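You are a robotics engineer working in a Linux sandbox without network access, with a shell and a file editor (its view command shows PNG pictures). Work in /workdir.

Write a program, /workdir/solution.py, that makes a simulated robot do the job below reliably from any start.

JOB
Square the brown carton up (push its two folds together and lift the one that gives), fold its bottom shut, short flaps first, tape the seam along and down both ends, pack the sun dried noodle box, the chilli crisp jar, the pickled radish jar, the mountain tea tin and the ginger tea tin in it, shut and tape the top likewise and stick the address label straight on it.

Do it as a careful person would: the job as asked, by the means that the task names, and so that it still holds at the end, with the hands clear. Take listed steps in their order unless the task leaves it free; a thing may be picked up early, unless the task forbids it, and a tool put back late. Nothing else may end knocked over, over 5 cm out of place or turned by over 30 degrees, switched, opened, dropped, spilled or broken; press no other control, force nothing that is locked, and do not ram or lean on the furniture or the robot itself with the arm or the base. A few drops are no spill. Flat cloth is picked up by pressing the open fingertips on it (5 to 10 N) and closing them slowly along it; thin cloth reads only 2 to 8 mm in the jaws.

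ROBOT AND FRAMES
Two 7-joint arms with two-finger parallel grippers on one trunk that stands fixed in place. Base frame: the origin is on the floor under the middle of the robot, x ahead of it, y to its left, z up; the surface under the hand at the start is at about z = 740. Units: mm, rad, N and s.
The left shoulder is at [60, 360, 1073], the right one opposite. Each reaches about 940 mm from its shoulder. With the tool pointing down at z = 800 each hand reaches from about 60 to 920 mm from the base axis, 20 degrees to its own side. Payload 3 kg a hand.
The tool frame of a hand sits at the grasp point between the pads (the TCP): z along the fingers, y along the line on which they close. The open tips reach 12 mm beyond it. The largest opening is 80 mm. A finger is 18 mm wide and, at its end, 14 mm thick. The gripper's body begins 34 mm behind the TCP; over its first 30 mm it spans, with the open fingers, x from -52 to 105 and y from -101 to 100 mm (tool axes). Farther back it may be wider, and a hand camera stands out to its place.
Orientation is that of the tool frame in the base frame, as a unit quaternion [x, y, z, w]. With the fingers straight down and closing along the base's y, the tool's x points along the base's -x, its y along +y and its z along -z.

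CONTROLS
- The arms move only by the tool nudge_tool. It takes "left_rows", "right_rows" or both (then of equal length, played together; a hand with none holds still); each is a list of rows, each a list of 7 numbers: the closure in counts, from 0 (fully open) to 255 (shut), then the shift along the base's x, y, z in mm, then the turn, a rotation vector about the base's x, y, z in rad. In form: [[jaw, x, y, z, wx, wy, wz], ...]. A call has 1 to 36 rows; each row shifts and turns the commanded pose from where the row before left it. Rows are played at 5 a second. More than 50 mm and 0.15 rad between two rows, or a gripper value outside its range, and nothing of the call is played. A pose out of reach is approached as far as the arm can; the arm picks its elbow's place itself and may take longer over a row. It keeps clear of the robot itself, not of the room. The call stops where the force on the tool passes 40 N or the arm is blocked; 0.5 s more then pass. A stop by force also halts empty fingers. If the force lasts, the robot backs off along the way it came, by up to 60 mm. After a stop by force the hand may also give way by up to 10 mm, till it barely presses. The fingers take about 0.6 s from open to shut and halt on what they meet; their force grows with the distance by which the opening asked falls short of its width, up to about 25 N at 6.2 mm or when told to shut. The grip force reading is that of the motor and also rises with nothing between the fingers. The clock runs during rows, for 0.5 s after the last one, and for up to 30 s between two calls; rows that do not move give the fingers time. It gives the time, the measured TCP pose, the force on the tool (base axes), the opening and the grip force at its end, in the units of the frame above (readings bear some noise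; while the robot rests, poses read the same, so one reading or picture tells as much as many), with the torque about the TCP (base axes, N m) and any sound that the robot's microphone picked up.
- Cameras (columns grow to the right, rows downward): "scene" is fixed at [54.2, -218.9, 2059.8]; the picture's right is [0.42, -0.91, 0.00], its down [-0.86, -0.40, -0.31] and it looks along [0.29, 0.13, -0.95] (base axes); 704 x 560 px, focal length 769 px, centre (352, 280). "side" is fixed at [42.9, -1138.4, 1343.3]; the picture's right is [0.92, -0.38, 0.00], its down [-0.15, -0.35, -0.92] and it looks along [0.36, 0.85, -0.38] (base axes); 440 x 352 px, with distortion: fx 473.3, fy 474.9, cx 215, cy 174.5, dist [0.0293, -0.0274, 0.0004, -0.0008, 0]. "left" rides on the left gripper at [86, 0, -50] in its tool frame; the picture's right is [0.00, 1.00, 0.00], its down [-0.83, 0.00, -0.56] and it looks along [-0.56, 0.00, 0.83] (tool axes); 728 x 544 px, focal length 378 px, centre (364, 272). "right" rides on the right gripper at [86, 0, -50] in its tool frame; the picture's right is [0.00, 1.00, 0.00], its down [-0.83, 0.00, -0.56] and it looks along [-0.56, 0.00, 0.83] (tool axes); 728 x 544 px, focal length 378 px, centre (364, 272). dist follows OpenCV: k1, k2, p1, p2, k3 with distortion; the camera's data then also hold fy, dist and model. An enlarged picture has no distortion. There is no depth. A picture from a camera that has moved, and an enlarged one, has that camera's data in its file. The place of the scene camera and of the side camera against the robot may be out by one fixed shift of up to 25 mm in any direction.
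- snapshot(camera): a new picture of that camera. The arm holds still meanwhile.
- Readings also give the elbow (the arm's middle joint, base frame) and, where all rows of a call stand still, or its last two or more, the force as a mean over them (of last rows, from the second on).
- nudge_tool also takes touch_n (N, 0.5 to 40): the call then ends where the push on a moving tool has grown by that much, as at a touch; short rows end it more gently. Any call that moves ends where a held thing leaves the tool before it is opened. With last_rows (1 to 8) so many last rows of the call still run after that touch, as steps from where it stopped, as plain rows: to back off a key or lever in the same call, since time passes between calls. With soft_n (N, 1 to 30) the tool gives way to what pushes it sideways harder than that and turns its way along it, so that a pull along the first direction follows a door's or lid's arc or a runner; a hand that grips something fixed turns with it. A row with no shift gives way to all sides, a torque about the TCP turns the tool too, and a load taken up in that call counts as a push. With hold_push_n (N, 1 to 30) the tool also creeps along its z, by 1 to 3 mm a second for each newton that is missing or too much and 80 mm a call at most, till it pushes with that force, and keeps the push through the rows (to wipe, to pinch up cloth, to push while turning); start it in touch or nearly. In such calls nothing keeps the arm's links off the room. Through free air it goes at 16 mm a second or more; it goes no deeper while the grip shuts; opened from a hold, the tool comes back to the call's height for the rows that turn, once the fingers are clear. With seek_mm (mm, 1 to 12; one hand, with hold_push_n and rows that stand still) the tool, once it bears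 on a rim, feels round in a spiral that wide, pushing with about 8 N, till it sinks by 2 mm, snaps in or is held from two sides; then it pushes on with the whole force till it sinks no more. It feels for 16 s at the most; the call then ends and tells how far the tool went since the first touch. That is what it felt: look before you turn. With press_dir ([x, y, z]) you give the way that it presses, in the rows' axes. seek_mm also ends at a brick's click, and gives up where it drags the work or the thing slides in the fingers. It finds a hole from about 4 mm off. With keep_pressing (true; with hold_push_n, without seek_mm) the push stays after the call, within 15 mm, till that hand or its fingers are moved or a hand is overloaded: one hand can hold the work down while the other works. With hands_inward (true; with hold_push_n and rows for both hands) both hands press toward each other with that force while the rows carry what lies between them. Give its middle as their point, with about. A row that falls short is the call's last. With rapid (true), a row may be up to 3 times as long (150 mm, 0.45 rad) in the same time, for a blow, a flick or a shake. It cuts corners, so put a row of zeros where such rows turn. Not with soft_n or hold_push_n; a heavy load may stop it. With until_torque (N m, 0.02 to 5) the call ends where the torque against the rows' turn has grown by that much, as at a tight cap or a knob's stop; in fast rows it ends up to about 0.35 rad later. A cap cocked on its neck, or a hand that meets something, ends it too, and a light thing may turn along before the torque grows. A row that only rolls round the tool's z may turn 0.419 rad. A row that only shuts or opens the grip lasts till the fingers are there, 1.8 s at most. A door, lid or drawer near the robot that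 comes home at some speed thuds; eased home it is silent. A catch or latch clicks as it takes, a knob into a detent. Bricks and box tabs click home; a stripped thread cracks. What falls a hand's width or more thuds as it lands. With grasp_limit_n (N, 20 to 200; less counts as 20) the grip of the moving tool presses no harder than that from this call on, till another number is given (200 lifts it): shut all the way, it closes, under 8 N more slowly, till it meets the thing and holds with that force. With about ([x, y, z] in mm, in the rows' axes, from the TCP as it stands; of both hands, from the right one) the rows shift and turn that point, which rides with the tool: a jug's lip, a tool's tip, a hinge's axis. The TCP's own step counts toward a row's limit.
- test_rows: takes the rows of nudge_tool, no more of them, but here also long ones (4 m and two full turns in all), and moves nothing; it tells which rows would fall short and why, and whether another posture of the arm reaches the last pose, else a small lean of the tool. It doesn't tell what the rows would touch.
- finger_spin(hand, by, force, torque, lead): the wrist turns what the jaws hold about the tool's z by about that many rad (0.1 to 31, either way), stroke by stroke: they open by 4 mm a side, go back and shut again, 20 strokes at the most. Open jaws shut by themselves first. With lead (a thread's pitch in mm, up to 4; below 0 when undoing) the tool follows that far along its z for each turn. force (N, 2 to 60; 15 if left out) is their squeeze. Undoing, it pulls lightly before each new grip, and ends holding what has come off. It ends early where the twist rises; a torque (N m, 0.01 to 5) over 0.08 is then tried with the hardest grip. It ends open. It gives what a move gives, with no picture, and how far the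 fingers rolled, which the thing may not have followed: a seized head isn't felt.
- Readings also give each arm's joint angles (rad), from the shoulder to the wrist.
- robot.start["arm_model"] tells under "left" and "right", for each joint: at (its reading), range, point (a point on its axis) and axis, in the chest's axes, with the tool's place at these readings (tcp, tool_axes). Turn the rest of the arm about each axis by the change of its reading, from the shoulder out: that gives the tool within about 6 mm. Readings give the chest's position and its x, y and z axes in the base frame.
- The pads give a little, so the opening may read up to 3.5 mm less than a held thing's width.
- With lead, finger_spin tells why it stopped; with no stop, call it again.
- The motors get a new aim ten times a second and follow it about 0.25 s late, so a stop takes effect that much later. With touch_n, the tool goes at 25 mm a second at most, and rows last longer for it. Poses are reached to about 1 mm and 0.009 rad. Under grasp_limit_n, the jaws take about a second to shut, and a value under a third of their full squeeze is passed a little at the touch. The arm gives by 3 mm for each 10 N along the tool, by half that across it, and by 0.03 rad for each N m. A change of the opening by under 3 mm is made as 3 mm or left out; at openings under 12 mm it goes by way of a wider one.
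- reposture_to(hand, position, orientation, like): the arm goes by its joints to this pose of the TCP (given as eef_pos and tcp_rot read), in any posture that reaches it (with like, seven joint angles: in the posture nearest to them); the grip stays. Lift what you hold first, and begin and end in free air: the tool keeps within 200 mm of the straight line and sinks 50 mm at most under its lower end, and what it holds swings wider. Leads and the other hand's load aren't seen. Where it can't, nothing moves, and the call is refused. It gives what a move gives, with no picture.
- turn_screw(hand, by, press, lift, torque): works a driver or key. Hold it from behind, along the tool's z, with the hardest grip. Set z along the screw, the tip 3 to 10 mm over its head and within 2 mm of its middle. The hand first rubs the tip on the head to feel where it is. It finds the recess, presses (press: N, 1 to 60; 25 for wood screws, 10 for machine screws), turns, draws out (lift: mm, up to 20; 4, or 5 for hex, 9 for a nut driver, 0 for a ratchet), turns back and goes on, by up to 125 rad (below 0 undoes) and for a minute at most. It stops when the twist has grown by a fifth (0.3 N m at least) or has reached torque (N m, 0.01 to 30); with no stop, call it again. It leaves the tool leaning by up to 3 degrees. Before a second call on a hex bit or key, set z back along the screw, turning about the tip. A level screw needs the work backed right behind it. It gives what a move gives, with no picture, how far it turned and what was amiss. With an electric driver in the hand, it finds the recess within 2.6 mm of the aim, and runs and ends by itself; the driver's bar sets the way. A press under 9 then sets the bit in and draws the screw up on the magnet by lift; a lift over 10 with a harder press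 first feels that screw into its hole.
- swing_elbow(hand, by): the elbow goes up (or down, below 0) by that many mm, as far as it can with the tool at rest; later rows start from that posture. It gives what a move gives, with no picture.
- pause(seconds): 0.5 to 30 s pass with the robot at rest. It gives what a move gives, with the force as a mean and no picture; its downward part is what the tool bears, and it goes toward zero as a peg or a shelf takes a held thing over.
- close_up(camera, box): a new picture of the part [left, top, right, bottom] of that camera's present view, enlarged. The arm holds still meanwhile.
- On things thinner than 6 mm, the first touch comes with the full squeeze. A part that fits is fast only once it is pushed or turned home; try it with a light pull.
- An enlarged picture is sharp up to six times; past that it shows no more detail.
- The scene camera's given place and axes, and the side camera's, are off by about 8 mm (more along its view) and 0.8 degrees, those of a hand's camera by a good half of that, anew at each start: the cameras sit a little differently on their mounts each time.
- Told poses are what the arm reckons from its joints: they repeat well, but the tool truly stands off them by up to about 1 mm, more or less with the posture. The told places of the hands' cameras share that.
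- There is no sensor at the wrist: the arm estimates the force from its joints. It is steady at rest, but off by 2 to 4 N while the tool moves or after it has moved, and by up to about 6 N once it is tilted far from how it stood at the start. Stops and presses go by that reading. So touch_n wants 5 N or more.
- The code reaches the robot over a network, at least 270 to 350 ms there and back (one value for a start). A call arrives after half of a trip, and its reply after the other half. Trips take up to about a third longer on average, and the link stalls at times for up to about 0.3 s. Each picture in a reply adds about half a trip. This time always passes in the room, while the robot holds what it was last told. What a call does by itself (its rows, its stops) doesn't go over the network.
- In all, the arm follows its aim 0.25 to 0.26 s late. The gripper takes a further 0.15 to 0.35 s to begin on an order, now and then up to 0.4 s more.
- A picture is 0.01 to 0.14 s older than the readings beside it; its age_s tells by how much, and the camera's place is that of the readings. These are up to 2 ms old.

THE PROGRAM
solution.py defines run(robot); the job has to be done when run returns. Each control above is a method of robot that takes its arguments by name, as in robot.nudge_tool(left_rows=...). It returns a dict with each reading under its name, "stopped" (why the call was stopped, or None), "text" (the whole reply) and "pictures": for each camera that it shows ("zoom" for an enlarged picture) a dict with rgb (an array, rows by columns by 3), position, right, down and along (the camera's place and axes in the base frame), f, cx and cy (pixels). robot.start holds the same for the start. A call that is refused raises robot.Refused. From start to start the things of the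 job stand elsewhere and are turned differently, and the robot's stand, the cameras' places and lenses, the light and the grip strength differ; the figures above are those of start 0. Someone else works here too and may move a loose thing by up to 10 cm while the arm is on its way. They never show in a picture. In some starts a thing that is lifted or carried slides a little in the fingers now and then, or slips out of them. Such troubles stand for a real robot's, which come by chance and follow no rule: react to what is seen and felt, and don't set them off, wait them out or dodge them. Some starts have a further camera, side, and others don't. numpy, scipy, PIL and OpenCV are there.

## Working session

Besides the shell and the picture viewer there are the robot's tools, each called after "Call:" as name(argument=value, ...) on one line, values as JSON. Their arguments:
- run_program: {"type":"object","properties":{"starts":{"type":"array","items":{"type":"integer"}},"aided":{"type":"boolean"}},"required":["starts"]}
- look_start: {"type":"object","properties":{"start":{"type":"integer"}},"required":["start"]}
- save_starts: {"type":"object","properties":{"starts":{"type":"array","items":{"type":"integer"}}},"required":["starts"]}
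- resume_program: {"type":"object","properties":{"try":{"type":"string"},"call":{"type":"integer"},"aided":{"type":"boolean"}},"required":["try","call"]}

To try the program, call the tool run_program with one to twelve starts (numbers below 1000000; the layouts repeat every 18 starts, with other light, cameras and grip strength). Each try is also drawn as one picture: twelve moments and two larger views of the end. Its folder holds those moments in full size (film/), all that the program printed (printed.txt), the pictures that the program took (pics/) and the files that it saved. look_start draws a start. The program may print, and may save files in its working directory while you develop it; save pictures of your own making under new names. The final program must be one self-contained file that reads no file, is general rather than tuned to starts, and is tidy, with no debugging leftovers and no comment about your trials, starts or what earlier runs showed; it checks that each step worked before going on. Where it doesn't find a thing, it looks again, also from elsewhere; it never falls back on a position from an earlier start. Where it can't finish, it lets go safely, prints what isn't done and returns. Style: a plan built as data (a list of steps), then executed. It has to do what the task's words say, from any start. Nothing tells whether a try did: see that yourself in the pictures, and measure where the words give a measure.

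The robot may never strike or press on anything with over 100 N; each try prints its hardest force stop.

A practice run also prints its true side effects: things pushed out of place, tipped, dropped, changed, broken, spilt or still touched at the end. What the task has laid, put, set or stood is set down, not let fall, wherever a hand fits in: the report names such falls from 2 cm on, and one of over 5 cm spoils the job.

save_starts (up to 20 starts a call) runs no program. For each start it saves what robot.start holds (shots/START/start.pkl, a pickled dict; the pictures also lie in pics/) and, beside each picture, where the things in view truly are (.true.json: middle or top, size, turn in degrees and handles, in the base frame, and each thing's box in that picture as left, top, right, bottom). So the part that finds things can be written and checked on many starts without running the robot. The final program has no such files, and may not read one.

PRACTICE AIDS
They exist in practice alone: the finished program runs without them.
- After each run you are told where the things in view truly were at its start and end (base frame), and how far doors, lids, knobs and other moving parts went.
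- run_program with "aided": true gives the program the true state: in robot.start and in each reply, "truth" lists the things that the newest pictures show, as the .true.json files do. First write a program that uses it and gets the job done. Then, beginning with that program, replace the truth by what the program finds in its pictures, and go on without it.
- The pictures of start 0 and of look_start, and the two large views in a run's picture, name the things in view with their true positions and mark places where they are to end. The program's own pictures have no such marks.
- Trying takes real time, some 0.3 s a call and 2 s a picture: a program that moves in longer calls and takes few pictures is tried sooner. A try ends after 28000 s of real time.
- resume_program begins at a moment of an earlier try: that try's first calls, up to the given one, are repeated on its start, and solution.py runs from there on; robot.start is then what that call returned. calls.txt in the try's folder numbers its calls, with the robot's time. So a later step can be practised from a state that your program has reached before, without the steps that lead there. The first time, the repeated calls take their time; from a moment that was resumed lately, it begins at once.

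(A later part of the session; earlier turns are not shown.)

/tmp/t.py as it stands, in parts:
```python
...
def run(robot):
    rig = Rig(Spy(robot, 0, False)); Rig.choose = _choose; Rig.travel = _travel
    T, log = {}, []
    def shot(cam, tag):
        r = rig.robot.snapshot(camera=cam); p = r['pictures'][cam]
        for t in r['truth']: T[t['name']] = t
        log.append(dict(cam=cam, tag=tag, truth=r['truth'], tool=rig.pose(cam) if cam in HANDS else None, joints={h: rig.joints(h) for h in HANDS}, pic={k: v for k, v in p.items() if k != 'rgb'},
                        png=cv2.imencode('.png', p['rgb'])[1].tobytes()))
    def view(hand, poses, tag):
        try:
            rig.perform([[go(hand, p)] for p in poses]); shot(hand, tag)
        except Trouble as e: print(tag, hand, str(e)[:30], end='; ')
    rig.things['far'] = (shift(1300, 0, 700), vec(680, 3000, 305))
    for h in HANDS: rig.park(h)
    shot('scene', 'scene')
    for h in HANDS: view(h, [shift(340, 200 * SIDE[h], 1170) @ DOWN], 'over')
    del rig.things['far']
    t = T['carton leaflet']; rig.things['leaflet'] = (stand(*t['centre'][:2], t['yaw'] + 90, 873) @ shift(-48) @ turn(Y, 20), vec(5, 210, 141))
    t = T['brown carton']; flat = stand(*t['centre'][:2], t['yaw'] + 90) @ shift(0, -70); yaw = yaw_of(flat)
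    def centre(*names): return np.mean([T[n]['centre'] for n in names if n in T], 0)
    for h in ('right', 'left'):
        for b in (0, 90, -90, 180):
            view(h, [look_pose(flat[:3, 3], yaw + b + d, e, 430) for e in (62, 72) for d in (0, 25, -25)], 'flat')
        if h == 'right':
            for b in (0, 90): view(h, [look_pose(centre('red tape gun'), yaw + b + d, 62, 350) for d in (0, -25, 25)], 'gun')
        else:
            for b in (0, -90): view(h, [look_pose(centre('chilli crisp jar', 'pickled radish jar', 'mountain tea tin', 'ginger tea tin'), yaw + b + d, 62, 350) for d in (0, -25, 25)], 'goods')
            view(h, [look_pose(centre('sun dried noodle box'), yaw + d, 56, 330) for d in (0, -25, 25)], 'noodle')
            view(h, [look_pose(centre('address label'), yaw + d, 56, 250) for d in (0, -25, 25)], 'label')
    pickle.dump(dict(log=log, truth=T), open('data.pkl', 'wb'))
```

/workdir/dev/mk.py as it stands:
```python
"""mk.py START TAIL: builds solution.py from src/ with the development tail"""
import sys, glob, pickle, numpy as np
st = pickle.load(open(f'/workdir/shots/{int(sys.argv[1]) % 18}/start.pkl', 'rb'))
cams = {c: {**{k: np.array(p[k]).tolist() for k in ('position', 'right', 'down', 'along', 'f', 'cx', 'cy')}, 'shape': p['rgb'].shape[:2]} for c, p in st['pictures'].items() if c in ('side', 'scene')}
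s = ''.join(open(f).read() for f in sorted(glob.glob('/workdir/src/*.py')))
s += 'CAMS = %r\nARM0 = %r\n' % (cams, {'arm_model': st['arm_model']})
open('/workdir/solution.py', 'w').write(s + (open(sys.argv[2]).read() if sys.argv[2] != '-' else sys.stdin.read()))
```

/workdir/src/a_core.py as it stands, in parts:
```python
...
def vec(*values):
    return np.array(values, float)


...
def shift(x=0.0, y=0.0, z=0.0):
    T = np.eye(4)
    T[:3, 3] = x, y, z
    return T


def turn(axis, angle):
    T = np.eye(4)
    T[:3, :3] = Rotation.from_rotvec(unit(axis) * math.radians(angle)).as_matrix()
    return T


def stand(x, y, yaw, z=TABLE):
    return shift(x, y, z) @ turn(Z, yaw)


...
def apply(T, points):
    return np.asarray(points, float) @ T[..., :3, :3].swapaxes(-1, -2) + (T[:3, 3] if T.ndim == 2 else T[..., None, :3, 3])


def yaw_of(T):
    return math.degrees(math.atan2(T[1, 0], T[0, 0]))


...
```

View /workdir/pics/m.png

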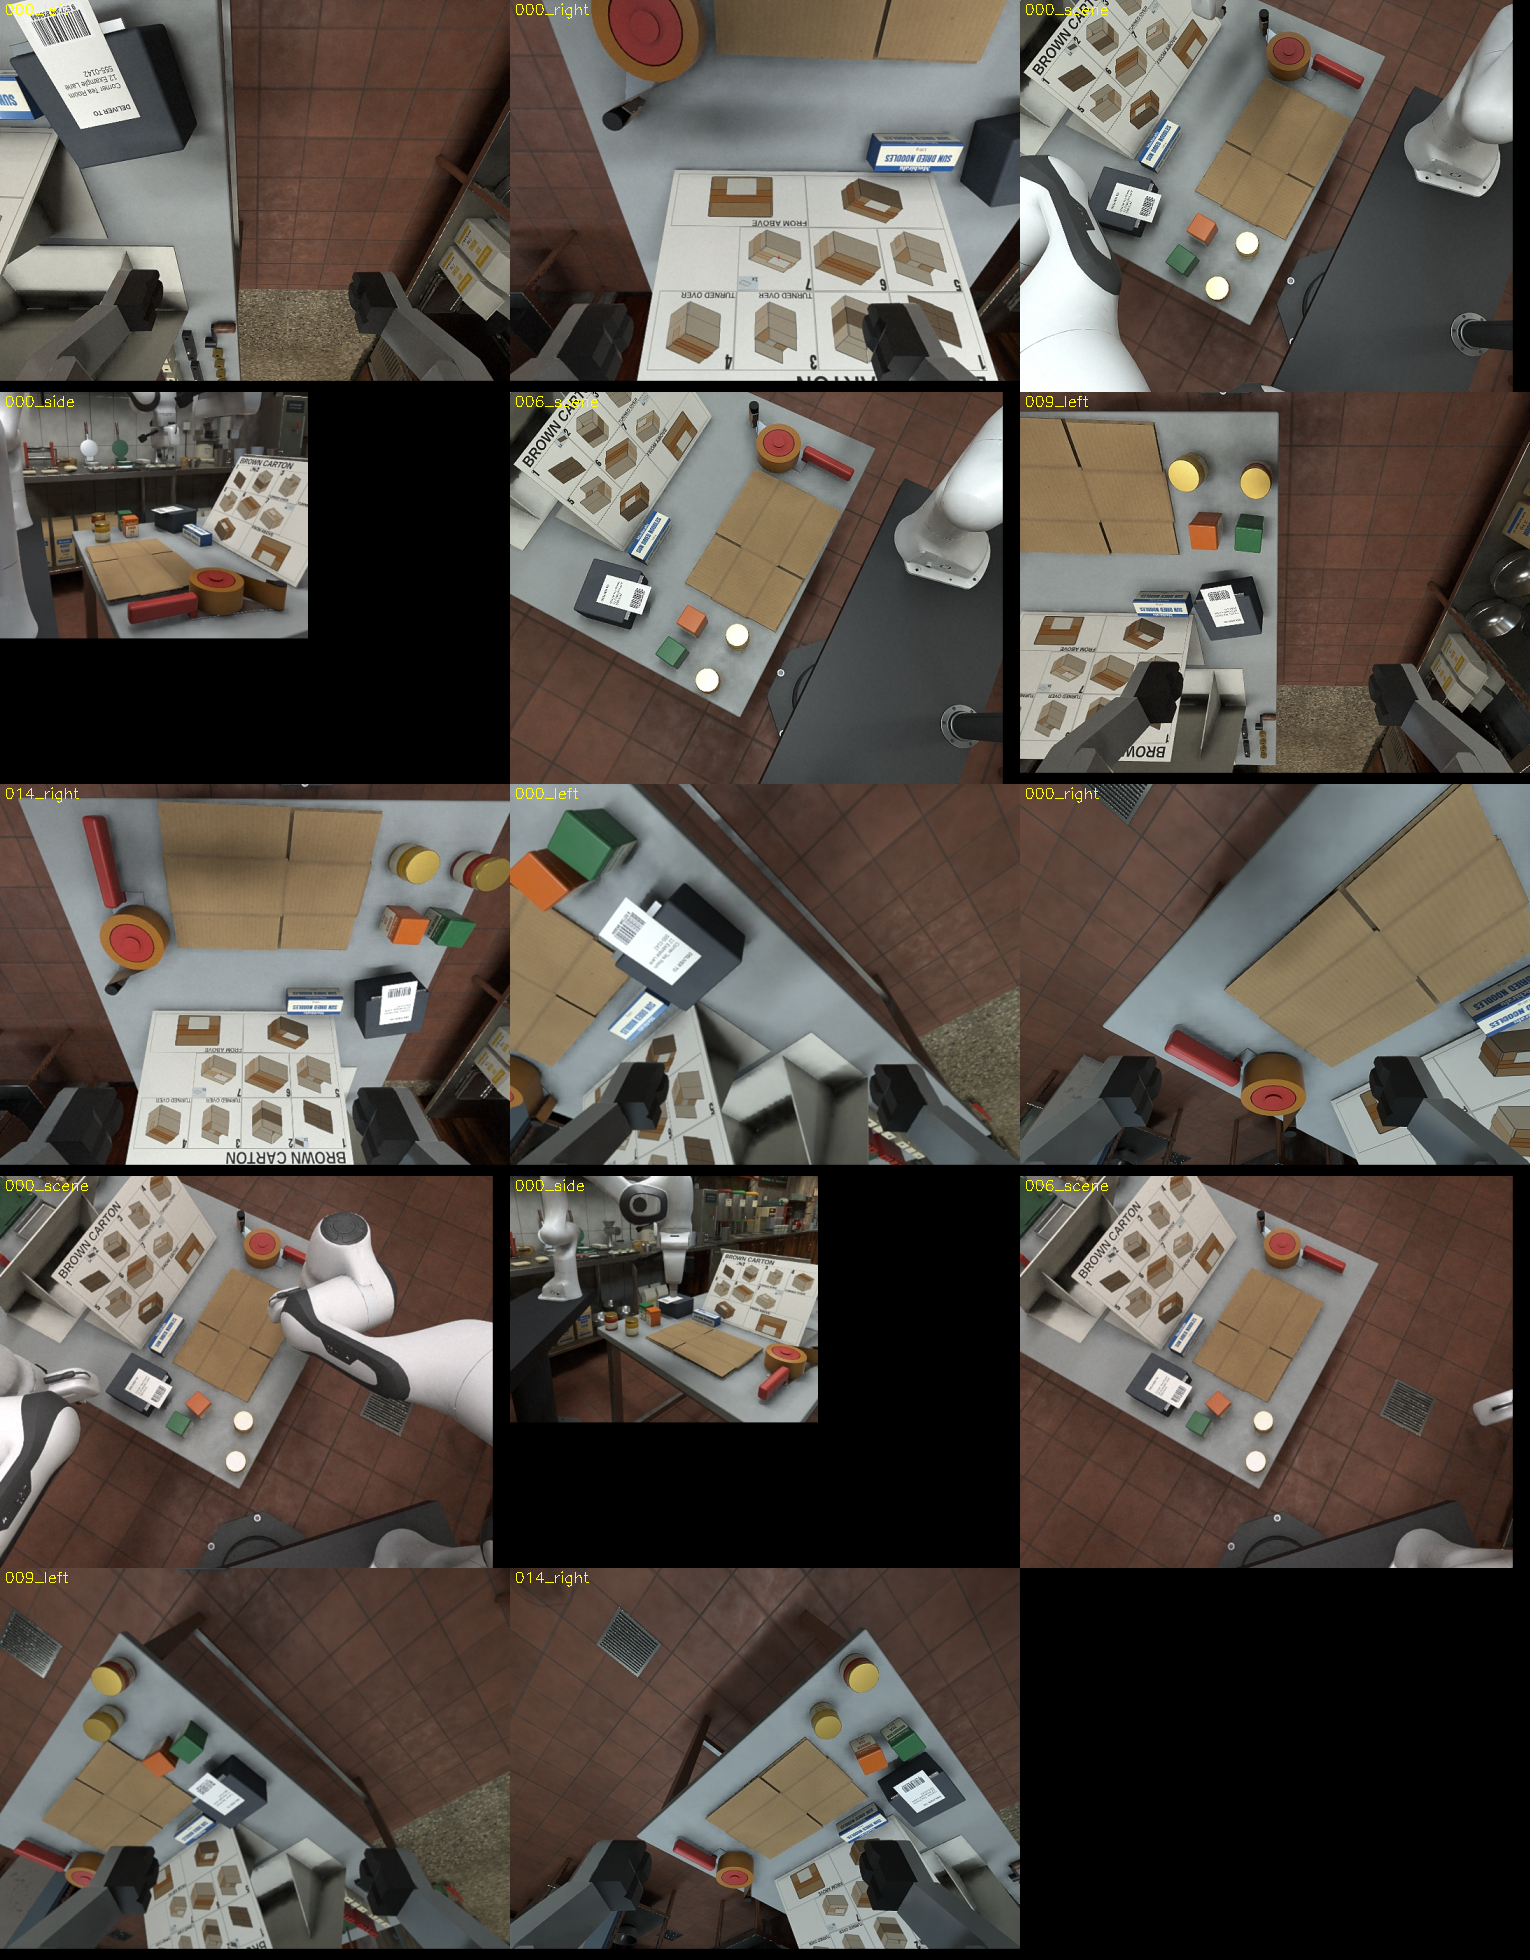

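```bash
cd /workdir && python3 - <<'EOF'
s=open('/tmp/t.py').read()
s=s.replace("""    t = T['carton leaflet']; rig.things['leaflet'] = (stand(*t['centre'][:2], t['yaw'] + 90, 873) @ shift(-48) @ turn(Y, 20), vec(5, 210, 141))
    t = T['brown carton']; flat = stand(*t['centre'][:2], t['yaw'] + 90) @ shift(0, -70); yaw = yaw_of(flat)
""","""    t = T['brown carton']; flat = stand(*t['centre'][:2], t['yaw'] + 90) @ shift(0, -70); yaw = yaw_of(flat)
    t = T.get('carton leaflet', dict(centre=apply(flat, (290, 0, 0)), yaw=yaw - 90)); rig.things['leaflet'] = (stand(*t['centre'][:2], t['yaw'] + 90, 873) @ shift(-48) @ turn(Y, 20), vec(5, 210, 141))
    T.setdefault('red tape gun', dict(centre=apply(flat, (50, -240, 29))))
""").replace("T, log = {}, []","T, log = {t['name']: t for t in robot.start['truth']}, []")
open('/tmp/t.py','w').write(s)
EOF
cp /tmp/t.py dev/collect.py; python3 dev/mk.py 11 /tmp/t.py
```

```text
(no output)
```

Call:
run_program(starts=[18,19,20,21,22,23,24,25,26], aided=true)

```text
start 18: the program ran to its end; ended at 141 s after 89 calls; force stops 0; side effects: none; picture: runs/085_start18/film.png
truly, at the start (base frame, mm): brown carton middle [390.0, -99.0, 742.0], turned -92.0 degrees; sun dried noodle box middle [630.0, -60.0, 760.0], turned -90.0 degrees; brown carton inside top [348.0, -98.0, 813.0], turned -92.0 degrees; chilli crisp jar middle [352.0, 164.0, 772.0], turned -162.0 degrees; pickled radish jar middle [342.0, 55.0, 772.0], turned -111.0 degrees; mountain tea tin middle [447.0, 148.0, 774.0], turned 173.0 degrees; ginger tea tin middle [443.0, 70.0, 774.0], turned 177.0 degrees; address label middle [592.0, 90.0, 815.0], turned -78.0 degrees; label feeder middle [625.0, 97.0, 777.0], turned -78.0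 degrees; brown carton back top flap middle [470.0, -241.0, 751.0], turned to 0.0 degrees (shut 90.0, open 0.0); red tape gun middle [435.0, -411.0, 769.0], turned -3.0 degrees; brown carton right top flap middle [465.0, -271.0, 744.0], turned to -0.0 degrees (shut 90.0, open 0.0); carton leaflet middle [769.0, -215.0, 873.0], turned -91.0 degrees; brown carton back wall middle [386.0, -239.0, 751.0], turned to 178.0 degrees (shut 90.0, open 0.0); brown carton right wall middle [385.0, -269.0, 744.0], turned to 2.0 degrees (shut 90.0, open 0.0); brown carton front top flap middle [474.0, -102.0, 742.0], turned to 0.0 degrees (shut 90.0, open 0.0)
truly, at the end (base frame, mm): brown carton middle [390.0, -99.0, 742.0], turned -92.0 degrees; sun dried noodle box middle [630.0, -60.0, 760.0], turned -90.0 degrees; brown carton inside top [348.0, -98.0, 813.0], turned -92.0 degrees; chilli crisp jar middle [352.0, 164.0, 772.0], turned -162.0 degrees; pickled radish jar middle [342.0, 55.0, 772.0], turned -111.0 degrees; mountain tea tin middle [447.0, 148.0, 774.0], turned 173.0 degrees; ginger tea tin middle [443.0, 70.0, 774.0], turned 177.0 degrees; address label middle [592.0, 90.0, 815.0], turned -78.0 degrees; label feeder middle [625.0, 97.0, 777.0], turned -78.0 degrees; brown carton left top flap middle [471.0, -71.0, 748.0], turned to 0.0 degrees (shut 90.0, open 0.0); brown carton front top flap middle [474.0, -102.0, 742.0], turned to 0.0 degrees (shut 90.0, open 0.0); brown carton left wall middle [391.0, -69.0, 748.0], turned to 2.0 degrees (shut 90.0, open 0.0); brown carton left bottom flap middle [311.0, -66.0, 748.0], turned to 0.0 degrees (shut 90.0, open 0.0); brown carton front bottom flap middle [306.0, -96.0, 742.0], turned to 0.0 degrees (shut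 90.0, open 0.0); red tape gun middle [435.0, -411.0, 769.0], turned -3.0 degrees; brown carton back top flap middle [470.0, -241.0, 751.0], turned to 0.0 degrees (shut 90.0, open 0.0)
truly, parts that move: brown carton back top flap turns from 90 (shut) to 0 (open) degrees: 0 at the start, 0 to 0 on the way, 0 at the end; brown carton right top flap turns from 90 (shut) to 0 (open) degrees: -0 at the start, -0 to -0 on the way, -0 at the end; brown carton back wall turns from 90 (shut) to 0 (open) degrees: 178 at the start, 178 to 178 on the way, 178 at the end; brown carton right wall turns from 90 (shut) to 0 (open) degrees: 2 at the start, 2 to 2 on the way, 2 at the end; brown carton front top flap turns from 90 (shut) to 0 (open) degrees: 0 at the start, 0 to 0 on the way, 0 at the end; brown carton left top flap turns from 90 (shut) to 0 (open) degrees: 0 at the start, 0 to 0 on the way, 0 at the end; brown carton right bottom flap turns from 90 (shut) to 0 (open) degrees: -0 at the start, -0 to -0 on the way, -0 at the end; brown carton back bottom flap turns from 90 (shut) to 0 (open) degrees: 0 at the start, 0 to 0 on the way, 0 at the end

start 19: the program ran to its end; ended at 138 s after 89 calls; force stops 0; side effects: none; picture: runs/085_start19/film.png
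truly, at the start (base frame, mm): brown carton middle [565.0, -150.0, 742.0], turned -90.0 degrees; sun dried noodle box middle [730.0, -110.0, 760.0], turned -90.0 degrees; brown carton inside top [523.0, -150.0, 813.0], turned -90.0 degrees; chilli crisp jar middle [495.0, 115.0, 772.0], turned -81.0 degrees; pickled radish jar middle [449.0, 25.0, 772.0], turned 164.0 degrees; mountain tea tin middle [408.0, 99.0, 774.0], turned 171.0 degrees; ginger tea tin middle [581.0, 39.0, 774.0], turned 17.0 degrees; address label middle [673.0, 48.0, 815.0], turned -90.0 degrees; brown carton back bottom flap middle [481.0, -290.0, 751.0], turned to 0.0 degrees (shut 90.0, open 0.0); brown carton front bottom flap middle [481.0, -150.0, 742.0], turned to 0.0 degrees (shut 90.0, open 0.0); brown carton back wall middle [565.0, -290.0, 751.0], turned to 178.0 degrees (shut 90.0, open 0.0); brown carton left bottom flap middle [485.0, -120.0, 748.0], turned to 0.0 degrees (shut 90.0, open 0.0); brown carton left wall middle [565.0, -120.0, 748.0], turned to 2.0 degrees (shut 90.0, open 0.0); brown carton right bottom flap middle [485.0, -320.0, 744.0], turned to -0.0 degrees (shut 90.0, open 0.0); brown carton right wall middle [565.0, -320.0, 744.0], turned to 2.0 degrees (shut 90.0, open 0.0); brown carton back top flap middle [649.0, -290.0, 751.0], turned to 0.0 degrees (shut 90.0, open 0.0)
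truly, at the end (base frame, mm): brown carton middle [565.0, -150.0, 742.0], turned -90.0 degrees; sun dried noodle box middle [730.0, -110.0, 760.0], turned -90.0 degrees; brown carton inside top [523.0, -150.0, 813.0], turned -90.0 degrees; chilli crisp jar middle [495.0, 115.0, 772.0], turned -81.0 degrees; pickled radish jar middle [449.0, 25.0, 772.0], turned 164.0 degrees; mountain tea tin middle [408.0, 99.0, 774.0], turned 171.0 degrees; ginger tea tin middle [581.0, 39.0, 774.0], turned 17.0 degrees; address label middle [673.0, 48.0, 815.0], turned -90.0 degrees; label feeder middle [706.0, 48.0, 777.0], turned -90.0 degrees; brown carton left top flap middle [645.0, -120.0, 748.0], turned to 0.0 degrees (shut 90.0, open 0.0); brown carton left wall middle [565.0, -120.0, 748.0], turned to 2.0 degrees (shut 90.0, open 0.0); brown carton front top flap middle [649.0, -150.0, 742.0], turned to 0.0 degrees (shut 90.0, open 0.0); brown carton left bottom flap middle [485.0, -120.0, 748.0], turned to 0.0 degrees (shut 90.0, open 0.0); brown carton front bottom flap middle [481.0, -150.0, 742.0], turned to 0.0 degrees (shut 90.0, open 0.0); brown carton back top flap middle [649.0, -290.0, 751.0], turned to 0.0 degrees (shut 90.0, open 0.0); brown carton back wall middle [565.0, -290.0, 751.0], turned to 178.0 degrees (shut 90.0, open 0.0)
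truly, parts that move: brown carton back bottom flap turns from 90 (shut) to 0 (open) degrees: 0 at the start, 0 to 0 on the way, 0 at the end; brown carton front bottom flap turns from 90 (shut) to 0 (open) degrees: 0 at the start, 0 to 0 on the way, 0 at the end; brown carton back wall turns from 90 (shut) to 0 (open) degrees: 178 at the start, 178 to 178 on the way, 178 at the end; brown carton left bottom flap turns from 90 (shut) to 0 (open) degrees: 0 at the start, 0 to 0 on the way, 0 at the end; brown carton left wall turns from 90 (shut) to 0 (open) degrees: 2 at the start, 2 to 2 on the way, 2 at the end; brown carton right bottom flap turns from 90 (shut) to 0 (open) degrees: -0 at the start, -0 to -0 on the way, -0 at the end; brown carton right wall turns from 90 (shut) to 0 (open) degrees: 2 at the start, 2 to 2 on the way, 2 at the end; brown carton back top flap turns from 90 (shut) to 0 (open) degrees: 0 at the start, 0 to 0 on the way, 0 at the end

start 20: the program ran to its end; ended at 144 s after 92 calls; force stops 0; side effects: none; picture: runs/085_start20/film.png
truly, at the start (base frame, mm): brown carton middle [416.0, -226.0, 742.0], turned -81.0 degrees; sun dried noodle box middle [626.0, -190.0, 760.0], turned -88.0 degrees; brown carton inside top [374.0, -232.0, 813.0], turned -81.0 degrees; chilli crisp jar middle [331.0, -36.0, 772.0], turned -12.0 degrees; pickled radish jar middle [318.0, 46.0, 772.0], turned -145.0 degrees; mountain tea tin middle [403.0, 46.0, 774.0], turned -154.0 degrees; ginger tea tin middle [467.0, -37.0, 774.0], turned -97.0 degrees; address label middle [578.0, -2.0, 815.0], turned -93.0 degrees; label feeder middle [611.0, -4.0, 777.0], turned -93.0 degrees; red tape gun middle [486.0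, -543.0, 769.0], turned -3.0 degrees; brown carton back top flap middle [520.0, -352.0, 751.0], turned to 0.0 degrees (shut 90.0, open 0.0); brown carton back wall middle [437.0, -364.0, 751.0], turned to 178.0 degrees (shut 90.0, open 0.0); carton leaflet middle [768.0, -316.0, 873.0], turned -89.0 degrees; brown carton right bottom flap middle [363.0, -406.0, 744.0], turned to -0.0 degrees (shut 90.0, open 0.0); brown carton back bottom flap middle [354.0, -377.0, 751.0], turned to 0.0 degrees (shut 90.0, open 0.0); brown carton left top flap middle [490.0, -184.0, 748.0], turned to 0.0 degrees (shut 90.0, open 0.0)
truly, at the end (base frame, mm): brown carton middle [416.0, -226.0, 742.0], turned -81.0 degrees; sun dried noodle box middle [626.0, -190.0, 760.0], turned -88.0 degrees; brown carton inside top [374.0, -232.0, 813.0], turned -81.0 degrees; chilli crisp jar middle [331.0, -36.0, 772.0], turned -12.0 degrees; pickled radish jar middle [318.0, 46.0, 772.0], turned -145.0 degrees; mountain tea tin middle [403.0, 46.0, 774.0], turned -154.0 degrees; ginger tea tin middle [467.0, -37.0, 774.0], turned -97.0 degrees; address label middle [578.0, -2.0, 815.0], turned -93.0 degrees; label feeder middle [611.0, -4.0, 777.0], turned -93.0 degrees; brown carton left top flap middle [490.0, -184.0, 748.0], turned to 0.0 degrees (shut 90.0, open 0.0); brown carton front top flap middle [499.0, -213.0, 742.0], turned to 0.0 degrees (shut 90.0, open 0.0); brown carton left wall middle [411.0, -196.0, 748.0], turned to 2.0 degrees (shut 90.0, open 0.0); brown carton left bottom flap middle [332.0, -208.0, 748.0], turned to 0.0 degrees (shut 90.0, open 0.0); brown carton front bottom flap middle [333.0, -239.0, 742.0], turned to 0.0 degrees (shut 90.0, open 0.0); brown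 carton back bottom flap middle [354.0, -377.0, 751.0], turned to 0.0 degrees (shut 90.0, open 0.0); brown carton right bottom flap middle [363.0, -406.0, 744.0], turned to -0.0 degrees (shut 90.0, open 0.0)
truly, parts that move: brown carton back top flap turns from 90 (shut) to 0 (open) degrees: 0 at the start, 0 to 0 on the way, 0 at the end; brown carton back wall turns from 90 (shut) to 0 (open) degrees: 178 at the start, 178 to 178 on the way, 178 at the end; brown carton right bottom flap turns from 90 (shut) to 0 (open) degrees: -0 at the start, -0 to -0 on the way, -0 at the end; brown carton back bottom flap turns from 90 (shut) to 0 (open) degrees: 0 at the start, 0 to 0 on the way, 0 at the end; brown carton left top flap turns from 90 (shut) to 0 (open) degrees: 0 at the start, 0 to 0 on the way, 0 at the end; brown carton front top flap turns from 90 (shut) to 0 (open) degrees: 0 at the start, 0 to 0 on the way, 0 at the end; brown carton front bottom flap turns from 90 (shut) to 0 (open) degrees: 0 at the start, 0 to 0 on the way, 0 at the end; brown carton left bottom flap turns from 90 (shut) to 0 (open) degrees: 0 at the start, 0 to 0 on the way, 0 at the end
REFUSED reposture_to it found no way there; nothing moved
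flat left it found no way there; nothing;

start 21: the program ran to its end; ended at 140 s after 89 calls; force stops 0; side effects: none; picture: runs/085_start21/film.png
truly, at the start (base frame, mm): brown carton middle [495.0, -97.0, 742.0], turned -66.0 degrees; sun dried noodle box middle [680.0, -68.0, 760.0], turned -90.0 degrees; brown carton inside top [457.0, -114.0, 813.0], turned -66.0 degrees; chilli crisp jar middle [430.0, 178.0, 772.0], turned 123.0 degrees; pickled radish jar middle [360.0, -23.0, 772.0], turned -60.0 degrees; mountain tea tin middle [528.0, 86.0, 774.0], turned -168.0 degrees; ginger tea tin middle [404.0, 58.0, 774.0], turned 87.0 degrees; address label middle [638.0, 90.0, 815.0], turned -87.0 degrees; brown carton back wall middle [552.0, -224.0, 751.0], turned to 178.0 degrees (shut 90.0, open 0.0); brown carton back top flap middle [629.0, -190.0, 751.0], turned to 0.0 degrees (shut 90.0, open 0.0); brown carton right top flap middle [638.0, -219.0, 744.0], turned to -0.0 degrees (shut 90.0, open 0.0); brown carton back bottom flap middle [476.0, -259.0, 751.0], turned to 0.0 degrees (shut 90.0, open 0.0); carton leaflet middle [824.0, -200.0, 873.0], turned -90.0 degrees; brown carton right bottom flap middle [492.0, -284.0, 744.0], turned to -0.0 degrees (shut 90.0, open 0.0); red tape gun middle [527.0, -414.0, 769.0], turned -2.0 degrees; brown carton front top flap middle [572.0, -62.0, 742.0], turned to 0.0 degrees (shut 90.0, open 0.0)
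truly, at the end (base frame, mm): brown carton middle [495.0, -97.0, 742.0], turned -66.0 degrees; sun dried noodle box middle [680.0, -68.0, 760.0], turned -90.0 degrees; brown carton inside top [457.0, -114.0, 813.0], turned -66.0 degrees; chilli crisp jar middle [430.0, 178.0, 772.0], turned 123.0 degrees; pickled radish jar middle [360.0, -23.0, 772.0], turned -60.0 degrees; mountain tea tin middle [528.0, 86.0, 774.0], turned -168.0 degrees; ginger tea tin middle [404.0, 58.0, 774.0], turned 87.0 degrees; address label middle [638.0, 90.0, 815.0], turned -87.0 degrees; label feeder middle [671.0, 92.0, 777.0], turned -87.0 degrees; brown carton left top flap middle [556.0, -37.0, 748.0], turned to 0.0 degrees (shut 90.0, open 0.0); brown carton front top flap middle [572.0, -62.0, 742.0], turned to 0.0 degrees (shut 90.0, open 0.0); brown carton left wall middle [483.0, -69.0, 748.0], turned to 2.0 degrees (shut 90.0, open 0.0); brown carton left bottom flap middle [410.0, -102.0, 748.0], turned to 0.0 degrees (shut 90.0, open 0.0); brown carton back top flap middle [629.0, -190.0, 751.0], turned to 0.0 degrees (shut 90.0, open 0.0); brown carton front bottom flap middle [419.0, -131.0, 742.0], turned to 0.0 degrees (shut 90.0, open 0.0); brown carton back wall middle [552.0, -224.0, 751.0], turned to 178.0 degrees (shut 90.0, open 0.0)
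truly, parts that move: brown carton back wall turns from 90 (shut) to 0 (open) degrees: 178 at the start, 178 to 178 on the way, 178 at the end; brown carton back top flap turns from 90 (shut) to 0 (open) degrees: 0 at the start, 0 to 0 on the way, 0 at the end; brown carton right top flap turns from 90 (shut) to 0 (open) degrees: -0 at the start, -0 to -0 on the way, -0 at the end; brown carton back bottom flap turns from 90 (shut) to 0 (open) degrees: 0 at the start, 0 to 0 on the way, 0 at the end; brown carton right bottom flap turns from 90 (shut) to 0 (open) degrees: -0 at the start, -0 to -0 on the way, -0 at the end; brown carton front top flap turns from 90 (shut) to 0 (open) degrees: 0 at the start, 0 to 0 on the way, 0 at the end; brown carton left bottom flap turns from 90 (shut) to 0 (open) degrees: 0 at the start, 0 to 0 on the way, 0 at the end; brown carton front bottom flap turns from 90 (shut) to 0 (open) degrees: 0 at the start, 0 to 0 on the way, 0 at the end

start 22: the program ran to its end; ended at 134 s after 88 calls; force stops 0; side effects: none; picture: runs/085_start22/film.png
truly, at the start (base frame, mm): sun dried noodle box middle [628.0, -54.0, 760.0], turned -91.0 degrees; brown carton inside top [369.0, -118.0, 813.0], turned -100.0 degrees; chilli crisp jar middle [488.0, 75.0, 772.0], turned 105.0 degrees; pickled radish jar middle [291.0, 139.0, 772.0], turned -105.0 degrees; mountain tea tin middle [332.0, 52.0, 774.0], turned 162.0 degrees; ginger tea tin middle [406.0, 42.0, 774.0], turned 166.0 degrees; address label middle [636.0, 86.0, 815.0], turned -90.0 degrees; carton leaflet middle [774.0, -200.0, 873.0], turned -90.0 degrees; brown carton back top flap middle [469.0, -278.0, 751.0], turned to 0.0 degrees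 (shut 90.0, open 0.0); brown carton front top flap middle [493.0, -140.0, 742.0], turned to 0.0 degrees (shut 90.0, open 0.0); label feeder middle [669.0, 86.0, 777.0], turned -90.0 degrees; brown carton left top flap middle [495.0, -110.0, 748.0], turned to 0.0 degrees (shut 90.0, open 0.0); brown carton right top flap middle [460.0, -307.0, 744.0], turned to -0.0 degrees (shut 90.0, open 0.0); brown carton back wall middle [387.0, -263.0, 751.0], turned to 178.0 degrees (shut 90.0, open 0.0); brown carton left wall middle [416.0, -96.0, 748.0], turned to 2.0 degrees (shut 90.0, open 0.0); brown carton right wall middle [381.0, -293.0, 744.0], turned to 2.0 degrees (shut 90.0, open 0.0)
truly, at the end (base frame, mm): brown carton middle [411.0, -126.0, 742.0], turned -100.0 degrees; sun dried noodle box middle [628.0, -54.0, 760.0], turned -91.0 degrees; brown carton inside top [369.0, -118.0, 813.0], turned -100.0 degrees; chilli crisp jar middle [488.0, 75.0, 772.0], turned 105.0 degrees; pickled radish jar middle [291.0, 139.0, 772.0], turned -105.0 degrees; mountain tea tin middle [332.0, 52.0, 774.0], turned 162.0 degrees; ginger tea tin middle [406.0, 42.0, 774.0], turned 166.0 degrees; address label middle [636.0, 86.0, 815.0], turned -90.0 degrees; label feeder middle [669.0, 86.0, 777.0], turned -90.0 degrees; brown carton left top flap middle [495.0, -110.0, 748.0], turned to 0.0 degrees (shut 90.0, open 0.0); brown carton left wall middle [416.0, -96.0, 748.0], turned to 2.0 degrees (shut 90.0, open 0.0); brown carton front top flap middle [493.0, -140.0, 742.0], turned to 0.0 degrees (shut 90.0, open 0.0); brown carton left bottom flap middle [337.0, -82.0, 748.0], turned to 0.0 degrees (shut 90.0, open 0.0); carton leaflet middle [774.0, -200.0, 873.0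], turned -90.0 degrees; red tape gun middle [449.0, -443.0, 769.0], turned -3.0 degrees; brown carton front bottom flap middle [328.0, -111.0, 742.0], turned to 0.0 degrees (shut 90.0, open 0.0)
truly, parts that move: brown carton back top flap turns from 90 (shut) to 0 (open) degrees: 0 at the start, 0 to 0 on the way, 0 at the end; brown carton front top flap turns from 90 (shut) to 0 (open) degrees: 0 at the start, 0 to 0 on the way, 0 at the end; brown carton left top flap turns from 90 (shut) to 0 (open) degrees: 0 at the start, 0 to 0 on the way, 0 at the end; brown carton right top flap turns from 90 (shut) to 0 (open) degrees: -0 at the start, -0 to -0 on the way, -0 at the end; brown carton back wall turns from 90 (shut) to 0 (open) degrees: 178 at the start, 178 to 178 on the way, 178 at the end; brown carton left wall turns from 90 (shut) to 0 (open) degrees: 2 at the start, 2 to 2 on the way, 2 at the end; brown carton right wall turns from 90 (shut) to 0 (open) degrees: 2 at the start, 2 to 2 on the way, 2 at the end; brown carton right bottom flap turns from 90 (shut) to 0 (open) degrees: -0 at the start, -0 to -0 on the way, -0 at the end

start 23: the program ran to its end; ended at 143 s after 91 calls; force stops 0; side effects: none; picture: runs/085_start23/film.png
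truly, at the start (base frame, mm): sun dried noodle box middle [575.0, -41.0, 760.0], turned -90.0 degrees; brown carton inside top [331.0, -48.0, 813.0], turned -95.0 degrees; chilli crisp jar middle [266.0, 170.0, 772.0], turned -97.0 degrees; pickled radish jar middle [388.0, 135.0, 772.0], turned 89.0 degrees; mountain tea tin middle [471.0, 216.0, 774.0], turned -105.0 degrees; ginger tea tin middle [470.0, 92.0, 774.0], turned -84.0 degrees; address label middle [541.0, 139.0, 815.0], turned -90.0 degrees; carton leaflet middle [717.0, -167.0, 873.0], turned -91.0 degrees; label feeder middle [574.0, 139.0, 777.0], turned -90.0 degrees; brown carton back top flap middle [445.0, -198.0, 751.0], turned to 0.0 degrees (shut 90.0, open 0.0); red tape gun middle [404.0, -365.0, 769.0], turned 4.0 degrees; brown carton front top flap middle [457.0, -59.0, 742.0], turned to 0.0 degrees (shut 90.0, open 0.0); brown carton back wall middle [361.0, -191.0, 751.0], turned to 178.0 degrees (shut 90.0, open 0.0); brown carton right wall middle [359.0, -222.0, 744.0], turned to 2.0 degrees (shut 90.0, open 0.0); brown carton left top flap middle [455.0, -29.0, 748.0], turned to 0.0 degrees (shut 90.0, open 0.0); brown carton left wall middle [376.0, -22.0, 748.0], turned to 2.0 degrees (shut 90.0, open 0.0)
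truly, at the end (base frame, mm): brown carton middle [373.0, -52.0, 742.0], turned -95.0 degrees; sun dried noodle box middle [575.0, -41.0, 760.0], turned -90.0 degrees; brown carton inside top [331.0, -48.0, 813.0], turned -95.0 degrees; chilli crisp jar middle [266.0, 170.0, 772.0], turned -97.0 degrees; pickled radish jar middle [388.0, 135.0, 772.0], turned 89.0 degrees; mountain tea tin middle [471.0, 216.0, 774.0], turned -105.0 degrees; ginger tea tin middle [470.0, 92.0, 774.0], turned -84.0 degrees; address label middle [541.0, 139.0, 815.0], turned -90.0 degrees; label feeder middle [574.0, 139.0, 777.0], turned -90.0 degrees; brown carton left top flap middle [455.0, -29.0, 748.0], turned to 0.0 degrees (shut 90.0, open 0.0); brown carton left wall middle [376.0, -22.0, 748.0], turned to 2.0 degrees (shut 90.0, open 0.0); brown carton front top flap middle [457.0, -59.0, 742.0], turned to 0.0 degrees (shut 90.0, open 0.0); brown carton left bottom flap middle [296.0, -15.0, 748.0], turned to 0.0 degrees (shut 90.0, open 0.0); brown carton front bottom flap middle [289.0, -45.0, 742.0], turned to 0.0 degrees (shut 90.0, open 0.0); red tape gun middle [404.0, -365.0, 769.0], turned 4.0 degrees; brown carton back top flap middle [445.0, -198.0, 751.0], turned to 0.0 degrees (shut 90.0, open 0.0)
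truly, parts that move: brown carton back top flap turns from 90 (shut) to 0 (open) degrees: 0 at the start, 0 to 0 on the way, 0 at the end; brown carton front top flap turns from 90 (shut) to 0 (open) degrees: 0 at the start, 0 to 0 on the way, 0 at the end; brown carton back wall turns from 90 (shut) to 0 (open) degrees: 178 at the start, 178 to 178 on the way, 178 at the end; brown carton right wall turns from 90 (shut) to 0 (open) degrees: 2 at the start, 2 to 2 on the way, 2 at the end; brown carton left top flap turns from 90 (shut) to 0 (open) degrees: 0 at the start, 0 to 0 on the way, 0 at the end; brown carton left wall turns from 90 (shut) to 0 (open) degrees: 2 at the start, 2 to 2 on the way, 2 at the end; brown carton back bottom flap turns from 90 (shut) to 0 (open) degrees: 0 at the start, 0 to 0 on the way, 0 at the end; brown carton right bottom flap turns from 90 (shut) to 0 (open) degrees: -0 at the start, -0 to -0 on the way, -0 at the end

start 24: the program ran to its end; ended at 140 s after 89 calls; force stops 0; side effects: none; picture: runs/085_start24/film.png
truly, at the start (base frame, mm): brown carton middle [468.0, -113.0, 742.0], turned -70.0 degrees; sun dried noodle box middle [630.0, -60.0, 760.0], turned -90.0 degrees; brown carton inside top [428.0, -128.0, 813.0], turned -70.0 degrees; chilli crisp jar middle [330.0, 44.0, 772.0], turned 72.0 degrees; pickled radish jar middle [370.0, 162.0, 772.0], turned 112.0 degrees; mountain tea tin middle [488.0, 137.0, 774.0], turned -91.0 degrees; ginger tea tin middle [418.0, 46.0, 774.0], turned -45.0 degrees; address label middle [619.0, 108.0, 815.0], turned -92.0 degrees; brown carton back top flap middle [594.0, -216.0, 751.0], turned to 0.0 degrees (shut 90.0, open 0.0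); brown carton back wall middle [516.0, -244.0, 751.0], turned to 178.0 degrees (shut 90.0, open 0.0); brown carton right top flap middle [601.0, -245.0, 744.0], turned to -0.0 degrees (shut 90.0, open 0.0); carton leaflet middle [774.0, -200.0, 873.0], turned -90.0 degrees; red tape gun middle [469.0, -430.0, 769.0], turned 8.0 degrees; brown carton back bottom flap middle [437.0, -273.0, 751.0], turned to 0.0 degrees (shut 90.0, open 0.0); brown carton right bottom flap middle [451.0, -300.0, 744.0], turned to -0.0 degrees (shut 90.0, open 0.0); label feeder middle [652.0, 107.0, 777.0], turned -92.0 degrees
truly, at the end (base frame, mm): brown carton middle [468.0, -113.0, 742.0], turned -70.0 degrees; sun dried noodle box middle [630.0, -60.0, 760.0], turned -90.0 degrees; brown carton inside top [428.0, -128.0, 813.0], turned -70.0 degrees; chilli crisp jar middle [330.0, 44.0, 772.0], turned 72.0 degrees; pickled radish jar middle [370.0, 162.0, 772.0], turned 112.0 degrees; mountain tea tin middle [488.0, 137.0, 774.0], turned -91.0 degrees; ginger tea tin middle [418.0, 46.0, 774.0], turned -45.0 degrees; address label middle [619.0, 108.0, 815.0], turned -92.0 degrees; label feeder middle [652.0, 107.0, 777.0], turned -92.0 degrees; brown carton left top flap middle [532.0, -57.0, 748.0], turned to 0.0 degrees (shut 90.0, open 0.0); brown carton front top flap middle [546.0, -84.0, 742.0], turned to 0.0 degrees (shut 90.0, open 0.0); brown carton left wall middle [457.0, -85.0, 748.0], turned to 2.0 degrees (shut 90.0, open 0.0); brown carton left bottom flap middle [382.0, -112.0, 748.0], turned to 0.0 degrees (shut 90.0, open 0.0); brown carton front bottom flap middle [389.0, -142.0, 742.0], turned to 0.0 degrees (shut 90.0, open 0.0); brown carton back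 top flap middle [594.0, -216.0, 751.0], turned to 0.0 degrees (shut 90.0, open 0.0); carton leaflet middle [774.0, -200.0, 873.0], turned -90.0 degrees
truly, parts that move: brown carton back top flap turns from 90 (shut) to 0 (open) degrees: 0 at the start, 0 to 0 on the way, 0 at the end; brown carton back wall turns from 90 (shut) to 0 (open) degrees: 178 at the start, 178 to 178 on the way, 178 at the end; brown carton right top flap turns from 90 (shut) to 0 (open) degrees: -0 at the start, -0 to -0 on the way, -0 at the end; brown carton back bottom flap turns from 90 (shut) to 0 (open) degrees: 0 at the start, 0 to 0 on the way, 0 at the end; brown carton right bottom flap turns from 90 (shut) to 0 (open) degrees: -0 at the start, -0 to -0 on the way, -0 at the end; brown carton front top flap turns from 90 (shut) to 0 (open) degrees: 0 at the start, 0 to 0 on the way, 0 at the end; brown carton left bottom flap turns from 90 (shut) to 0 (open) degrees: 0 at the start, 0 to 0 on the way, 0 at the end; brown carton front bottom flap turns from 90 (shut) to 0 (open) degrees: 0 at the start, 0 to 0 on the way, 0 at the end

start 25: the program ran to its end; ended at 141 s after 93 calls; force stops 0; side effects: none; picture: runs/085_start25/film.png
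truly, at the start (base frame, mm): brown carton middle [445.0, -65.0, 742.0], turned -99.0 degrees; sun dried noodle box middle [677.0, -15.0, 760.0], turned -88.0 degrees; brown carton inside top [404.0, -59.0, 813.0], turned -99.0 degrees; chilli crisp jar middle [351.0, 136.0, 772.0], turned -46.0 degrees; pickled radish jar middle [465.0, 119.0, 772.0], turned 9.0 degrees; mountain tea tin middle [455.0, 196.0, 774.0], turned -118.0 degrees; ginger tea tin middle [541.0, 117.0, 774.0], turned -58.0 degrees; address label middle [612.0, 131.0, 815.0], turned -92.0 degrees; brown carton back top flap middle [506.0, -217.0, 751.0], turned to 0.0 degrees (shut 90.0, open 0.0); brown carton back wall middle [423.0, -203.0, 751.0], turned to 178.0 degrees (shut 90.0, open 0.0); brown carton right top flap middle [497.0, -246.0, 744.0], turned to -0.0 degrees (shut 90.0, open 0.0); brown carton right wall middle [418.0, -233.0, 744.0], turned to 2.0 degrees (shut 90.0, open 0.0); brown carton front top flap middle [528.0, -79.0, 742.0], turned to 0.0 degrees (shut 90.0, open 0.0); brown carton left top flap middle [529.0, -48.0, 748.0], turned to 0.0 degrees (shut 90.0, open 0.0); brown carton back bottom flap middle [340.0, -190.0, 751.0], turned to 0.0 degrees (shut 90.0, open 0.0); brown carton left wall middle [450.0, -36.0, 748.0], turned to 2.0 degrees (shut 90.0, open 0.0)
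truly, at the end (base frame, mm): brown carton middle [445.0, -65.0, 742.0], turned -99.0 degrees; sun dried noodle box middle [677.0, -15.0, 760.0], turned -88.0 degrees; brown carton inside top [404.0, -59.0, 813.0], turned -99.0 degrees; chilli crisp jar middle [351.0, 136.0, 772.0], turned -46.0 degrees; pickled radish jar middle [465.0, 119.0, 772.0], turned 9.0 degrees; mountain tea tin middle [455.0, 196.0, 774.0], turned -118.0 degrees; ginger tea tin middle [541.0, 117.0, 774.0], turned -58.0 degrees; address label middle [612.0, 131.0, 815.0], turned -92.0 degrees; label feeder middle [645.0, 129.0, 777.0], turned -92.0 degrees; brown carton left top flap middle [529.0, -48.0, 748.0], turned to 0.0 degrees (shut 90.0, open 0.0); brown carton left wall middle [450.0, -36.0, 748.0], turned to 2.0 degrees (shut 90.0, open 0.0); brown carton front top flap middle [528.0, -79.0, 742.0], turned to 0.0 degrees (shut 90.0, open 0.0); brown carton left bottom flap middle [371.0, -23.0, 748.0], turned to 0.0 degrees (shut 90.0, open 0.0); brown carton front bottom flap middle [363.0, -52.0, 742.0], turned to 0.0 degrees (shut 90.0, open 0.0); red tape gun middle [498.0, -396.0, 769.0], turned 4.0 degrees; carton leaflet middle [815.0, -158.0, 873.0], turned -90.0 degrees
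truly, parts that move: brown carton back top flap turns from 90 (shut) to 0 (open) degrees: 0 at the start, 0 to 0 on the way, 0 at the end; brown carton back wall turns from 90 (shut) to 0 (open) degrees: 178 at the start, 178 to 178 on the way, 178 at the end; brown carton right top flap turns from 90 (shut) to 0 (open) degrees: -0 at the start, -0 to -0 on the way, -0 at the end; brown carton right wall turns from 90 (shut) to 0 (open) degrees: 2 at the start, 2 to 2 on the way, 2 at the end; brown carton front top flap turns from 90 (shut) to 0 (open) degrees: 0 at the start, 0 to 0 on the way, 0 at the end; brown carton left top flap turns from 90 (shut) to 0 (open) degrees: 0 at the start, 0 to 0 on the way, 0 at the end; brown carton back bottom flap turns from 90 (shut) to 0 (open) degrees: 0 at the start, 0 to 0 on the way, 0 at the end; brown carton left wall turns from 90 (shut) to 0 (open) degrees: 2 at the start, 2 to 2 on the way, 2 at the end

start 26: the program ran to its end; ended at 138 s after 90 calls; force stops 0; side effects: none; picture: runs/085_start26/film.png
truly, at the start (base frame, mm): brown carton middle [466.0, -103.0, 742.0], turned -94.0 degrees; sun dried noodle box middle [680.0, -60.0, 760.0], turned -90.0 degrees; brown carton inside top [424.0, -100.0, 813.0], turned -94.0 degrees; chilli crisp jar middle [358.0, 48.0, 772.0], turned -55.0 degrees; pickled radish jar middle [435.0, 47.0, 772.0], turned -86.0 degrees; mountain tea tin middle [383.0, 152.0, 774.0], turned -170.0 degrees; ginger tea tin middle [469.0, 133.0, 774.0], turned -137.0 degrees; address label middle [625.0, 102.0, 815.0], turned -93.0 degrees; label feeder middle [658.0, 101.0, 777.0], turned -93.0 degrees; carton leaflet middle [824.0, -200.0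, 873.0], turned -90.0 degrees; red tape gun middle [521.0, -410.0, 769.0], turned -2.0 degrees; brown carton back top flap middle [540.0, -248.0, 751.0], turned to 0.0 degrees (shut 90.0, open 0.0); brown carton back wall middle [456.0, -242.0, 751.0], turned to 178.0 degrees (shut 90.0, open 0.0); brown carton left wall middle [468.0, -73.0, 748.0], turned to 2.0 degrees (shut 90.0, open 0.0); brown carton left top flap middle [548.0, -78.0, 748.0], turned to 0.0 degrees (shut 90.0, open 0.0); brown carton left bottom flap middle [388.0, -67.0, 748.0], turned to 0.0 degrees (shut 90.0, open 0.0)
truly, at the end (base frame, mm): brown carton middle [466.0, -103.0, 742.0], turned -94.0 degrees; sun dried noodle box middle [680.0, -60.0, 760.0], turned -90.0 degrees; brown carton inside top [424.0, -100.0, 813.0], turned -94.0 degrees; chilli crisp jar middle [358.0, 48.0, 772.0], turned -55.0 degrees; pickled radish jar middle [435.0, 47.0, 772.0], turned -86.0 degrees; mountain tea tin middle [383.0, 152.0, 774.0], turned -170.0 degrees; ginger tea tin middle [469.0, 133.0, 774.0], turned -137.0 degrees; address label middle [625.0, 102.0, 815.0], turned -93.0 degrees; label feeder middle [658.0, 101.0, 777.0], turned -93.0 degrees; brown carton left top flap middle [548.0, -78.0, 748.0], turned to 0.0 degrees (shut 90.0, open 0.0); brown carton left wall middle [468.0, -73.0, 748.0], turned to 2.0 degrees (shut 90.0, open 0.0); brown carton front top flap middle [549.0, -109.0, 742.0], turned to 0.0 degrees (shut 90.0, open 0.0); brown carton left bottom flap middle [388.0, -67.0, 748.0], turned to 0.0 degrees (shut 90.0, open 0.0); brown carton front bottom flap middle [382.0, -97.0, 742.0], turned to 0.0 degrees (shut 90.0, open 0.0); brown carton back top flap middle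 [540.0, -248.0, 751.0], turned to 0.0 degrees (shut 90.0, open 0.0); carton leaflet middle [824.0, -200.0, 873.0], turned -90.0 degrees
truly, parts that move: brown carton back top flap turns from 90 (shut) to 0 (open) degrees: 0 at the start, 0 to 0 on the way, 0 at the end; brown carton back wall turns from 90 (shut) to 0 (open) degrees: 178 at the start, 178 to 178 on the way, 178 at the end; brown carton left wall turns from 90 (shut) to 0 (open) degrees: 2 at the start, 2 to 2 on the way, 2 at the end; brown carton left top flap turns from 90 (shut) to 0 (open) degrees: 0 at the start, 0 to 0 on the way, 0 at the end; brown carton left bottom flap turns from 90 (shut) to 0 (open) degrees: 0 at the start, 0 to 0 on the way, 0 at the end; brown carton front top flap turns from 90 (shut) to 0 (open) degrees: 0 at the start, 0 to 0 on the way, 0 at the end; brown carton back bottom flap turns from 90 (shut) to 0 (open) degrees: 0 at the start, 0 to 0 on the way, 0 at the end; brown carton right bottom flap turns from 90 (shut) to 0 (open) degrees: -0 at the start, -0 to -0 on the way, -0 at the end
```

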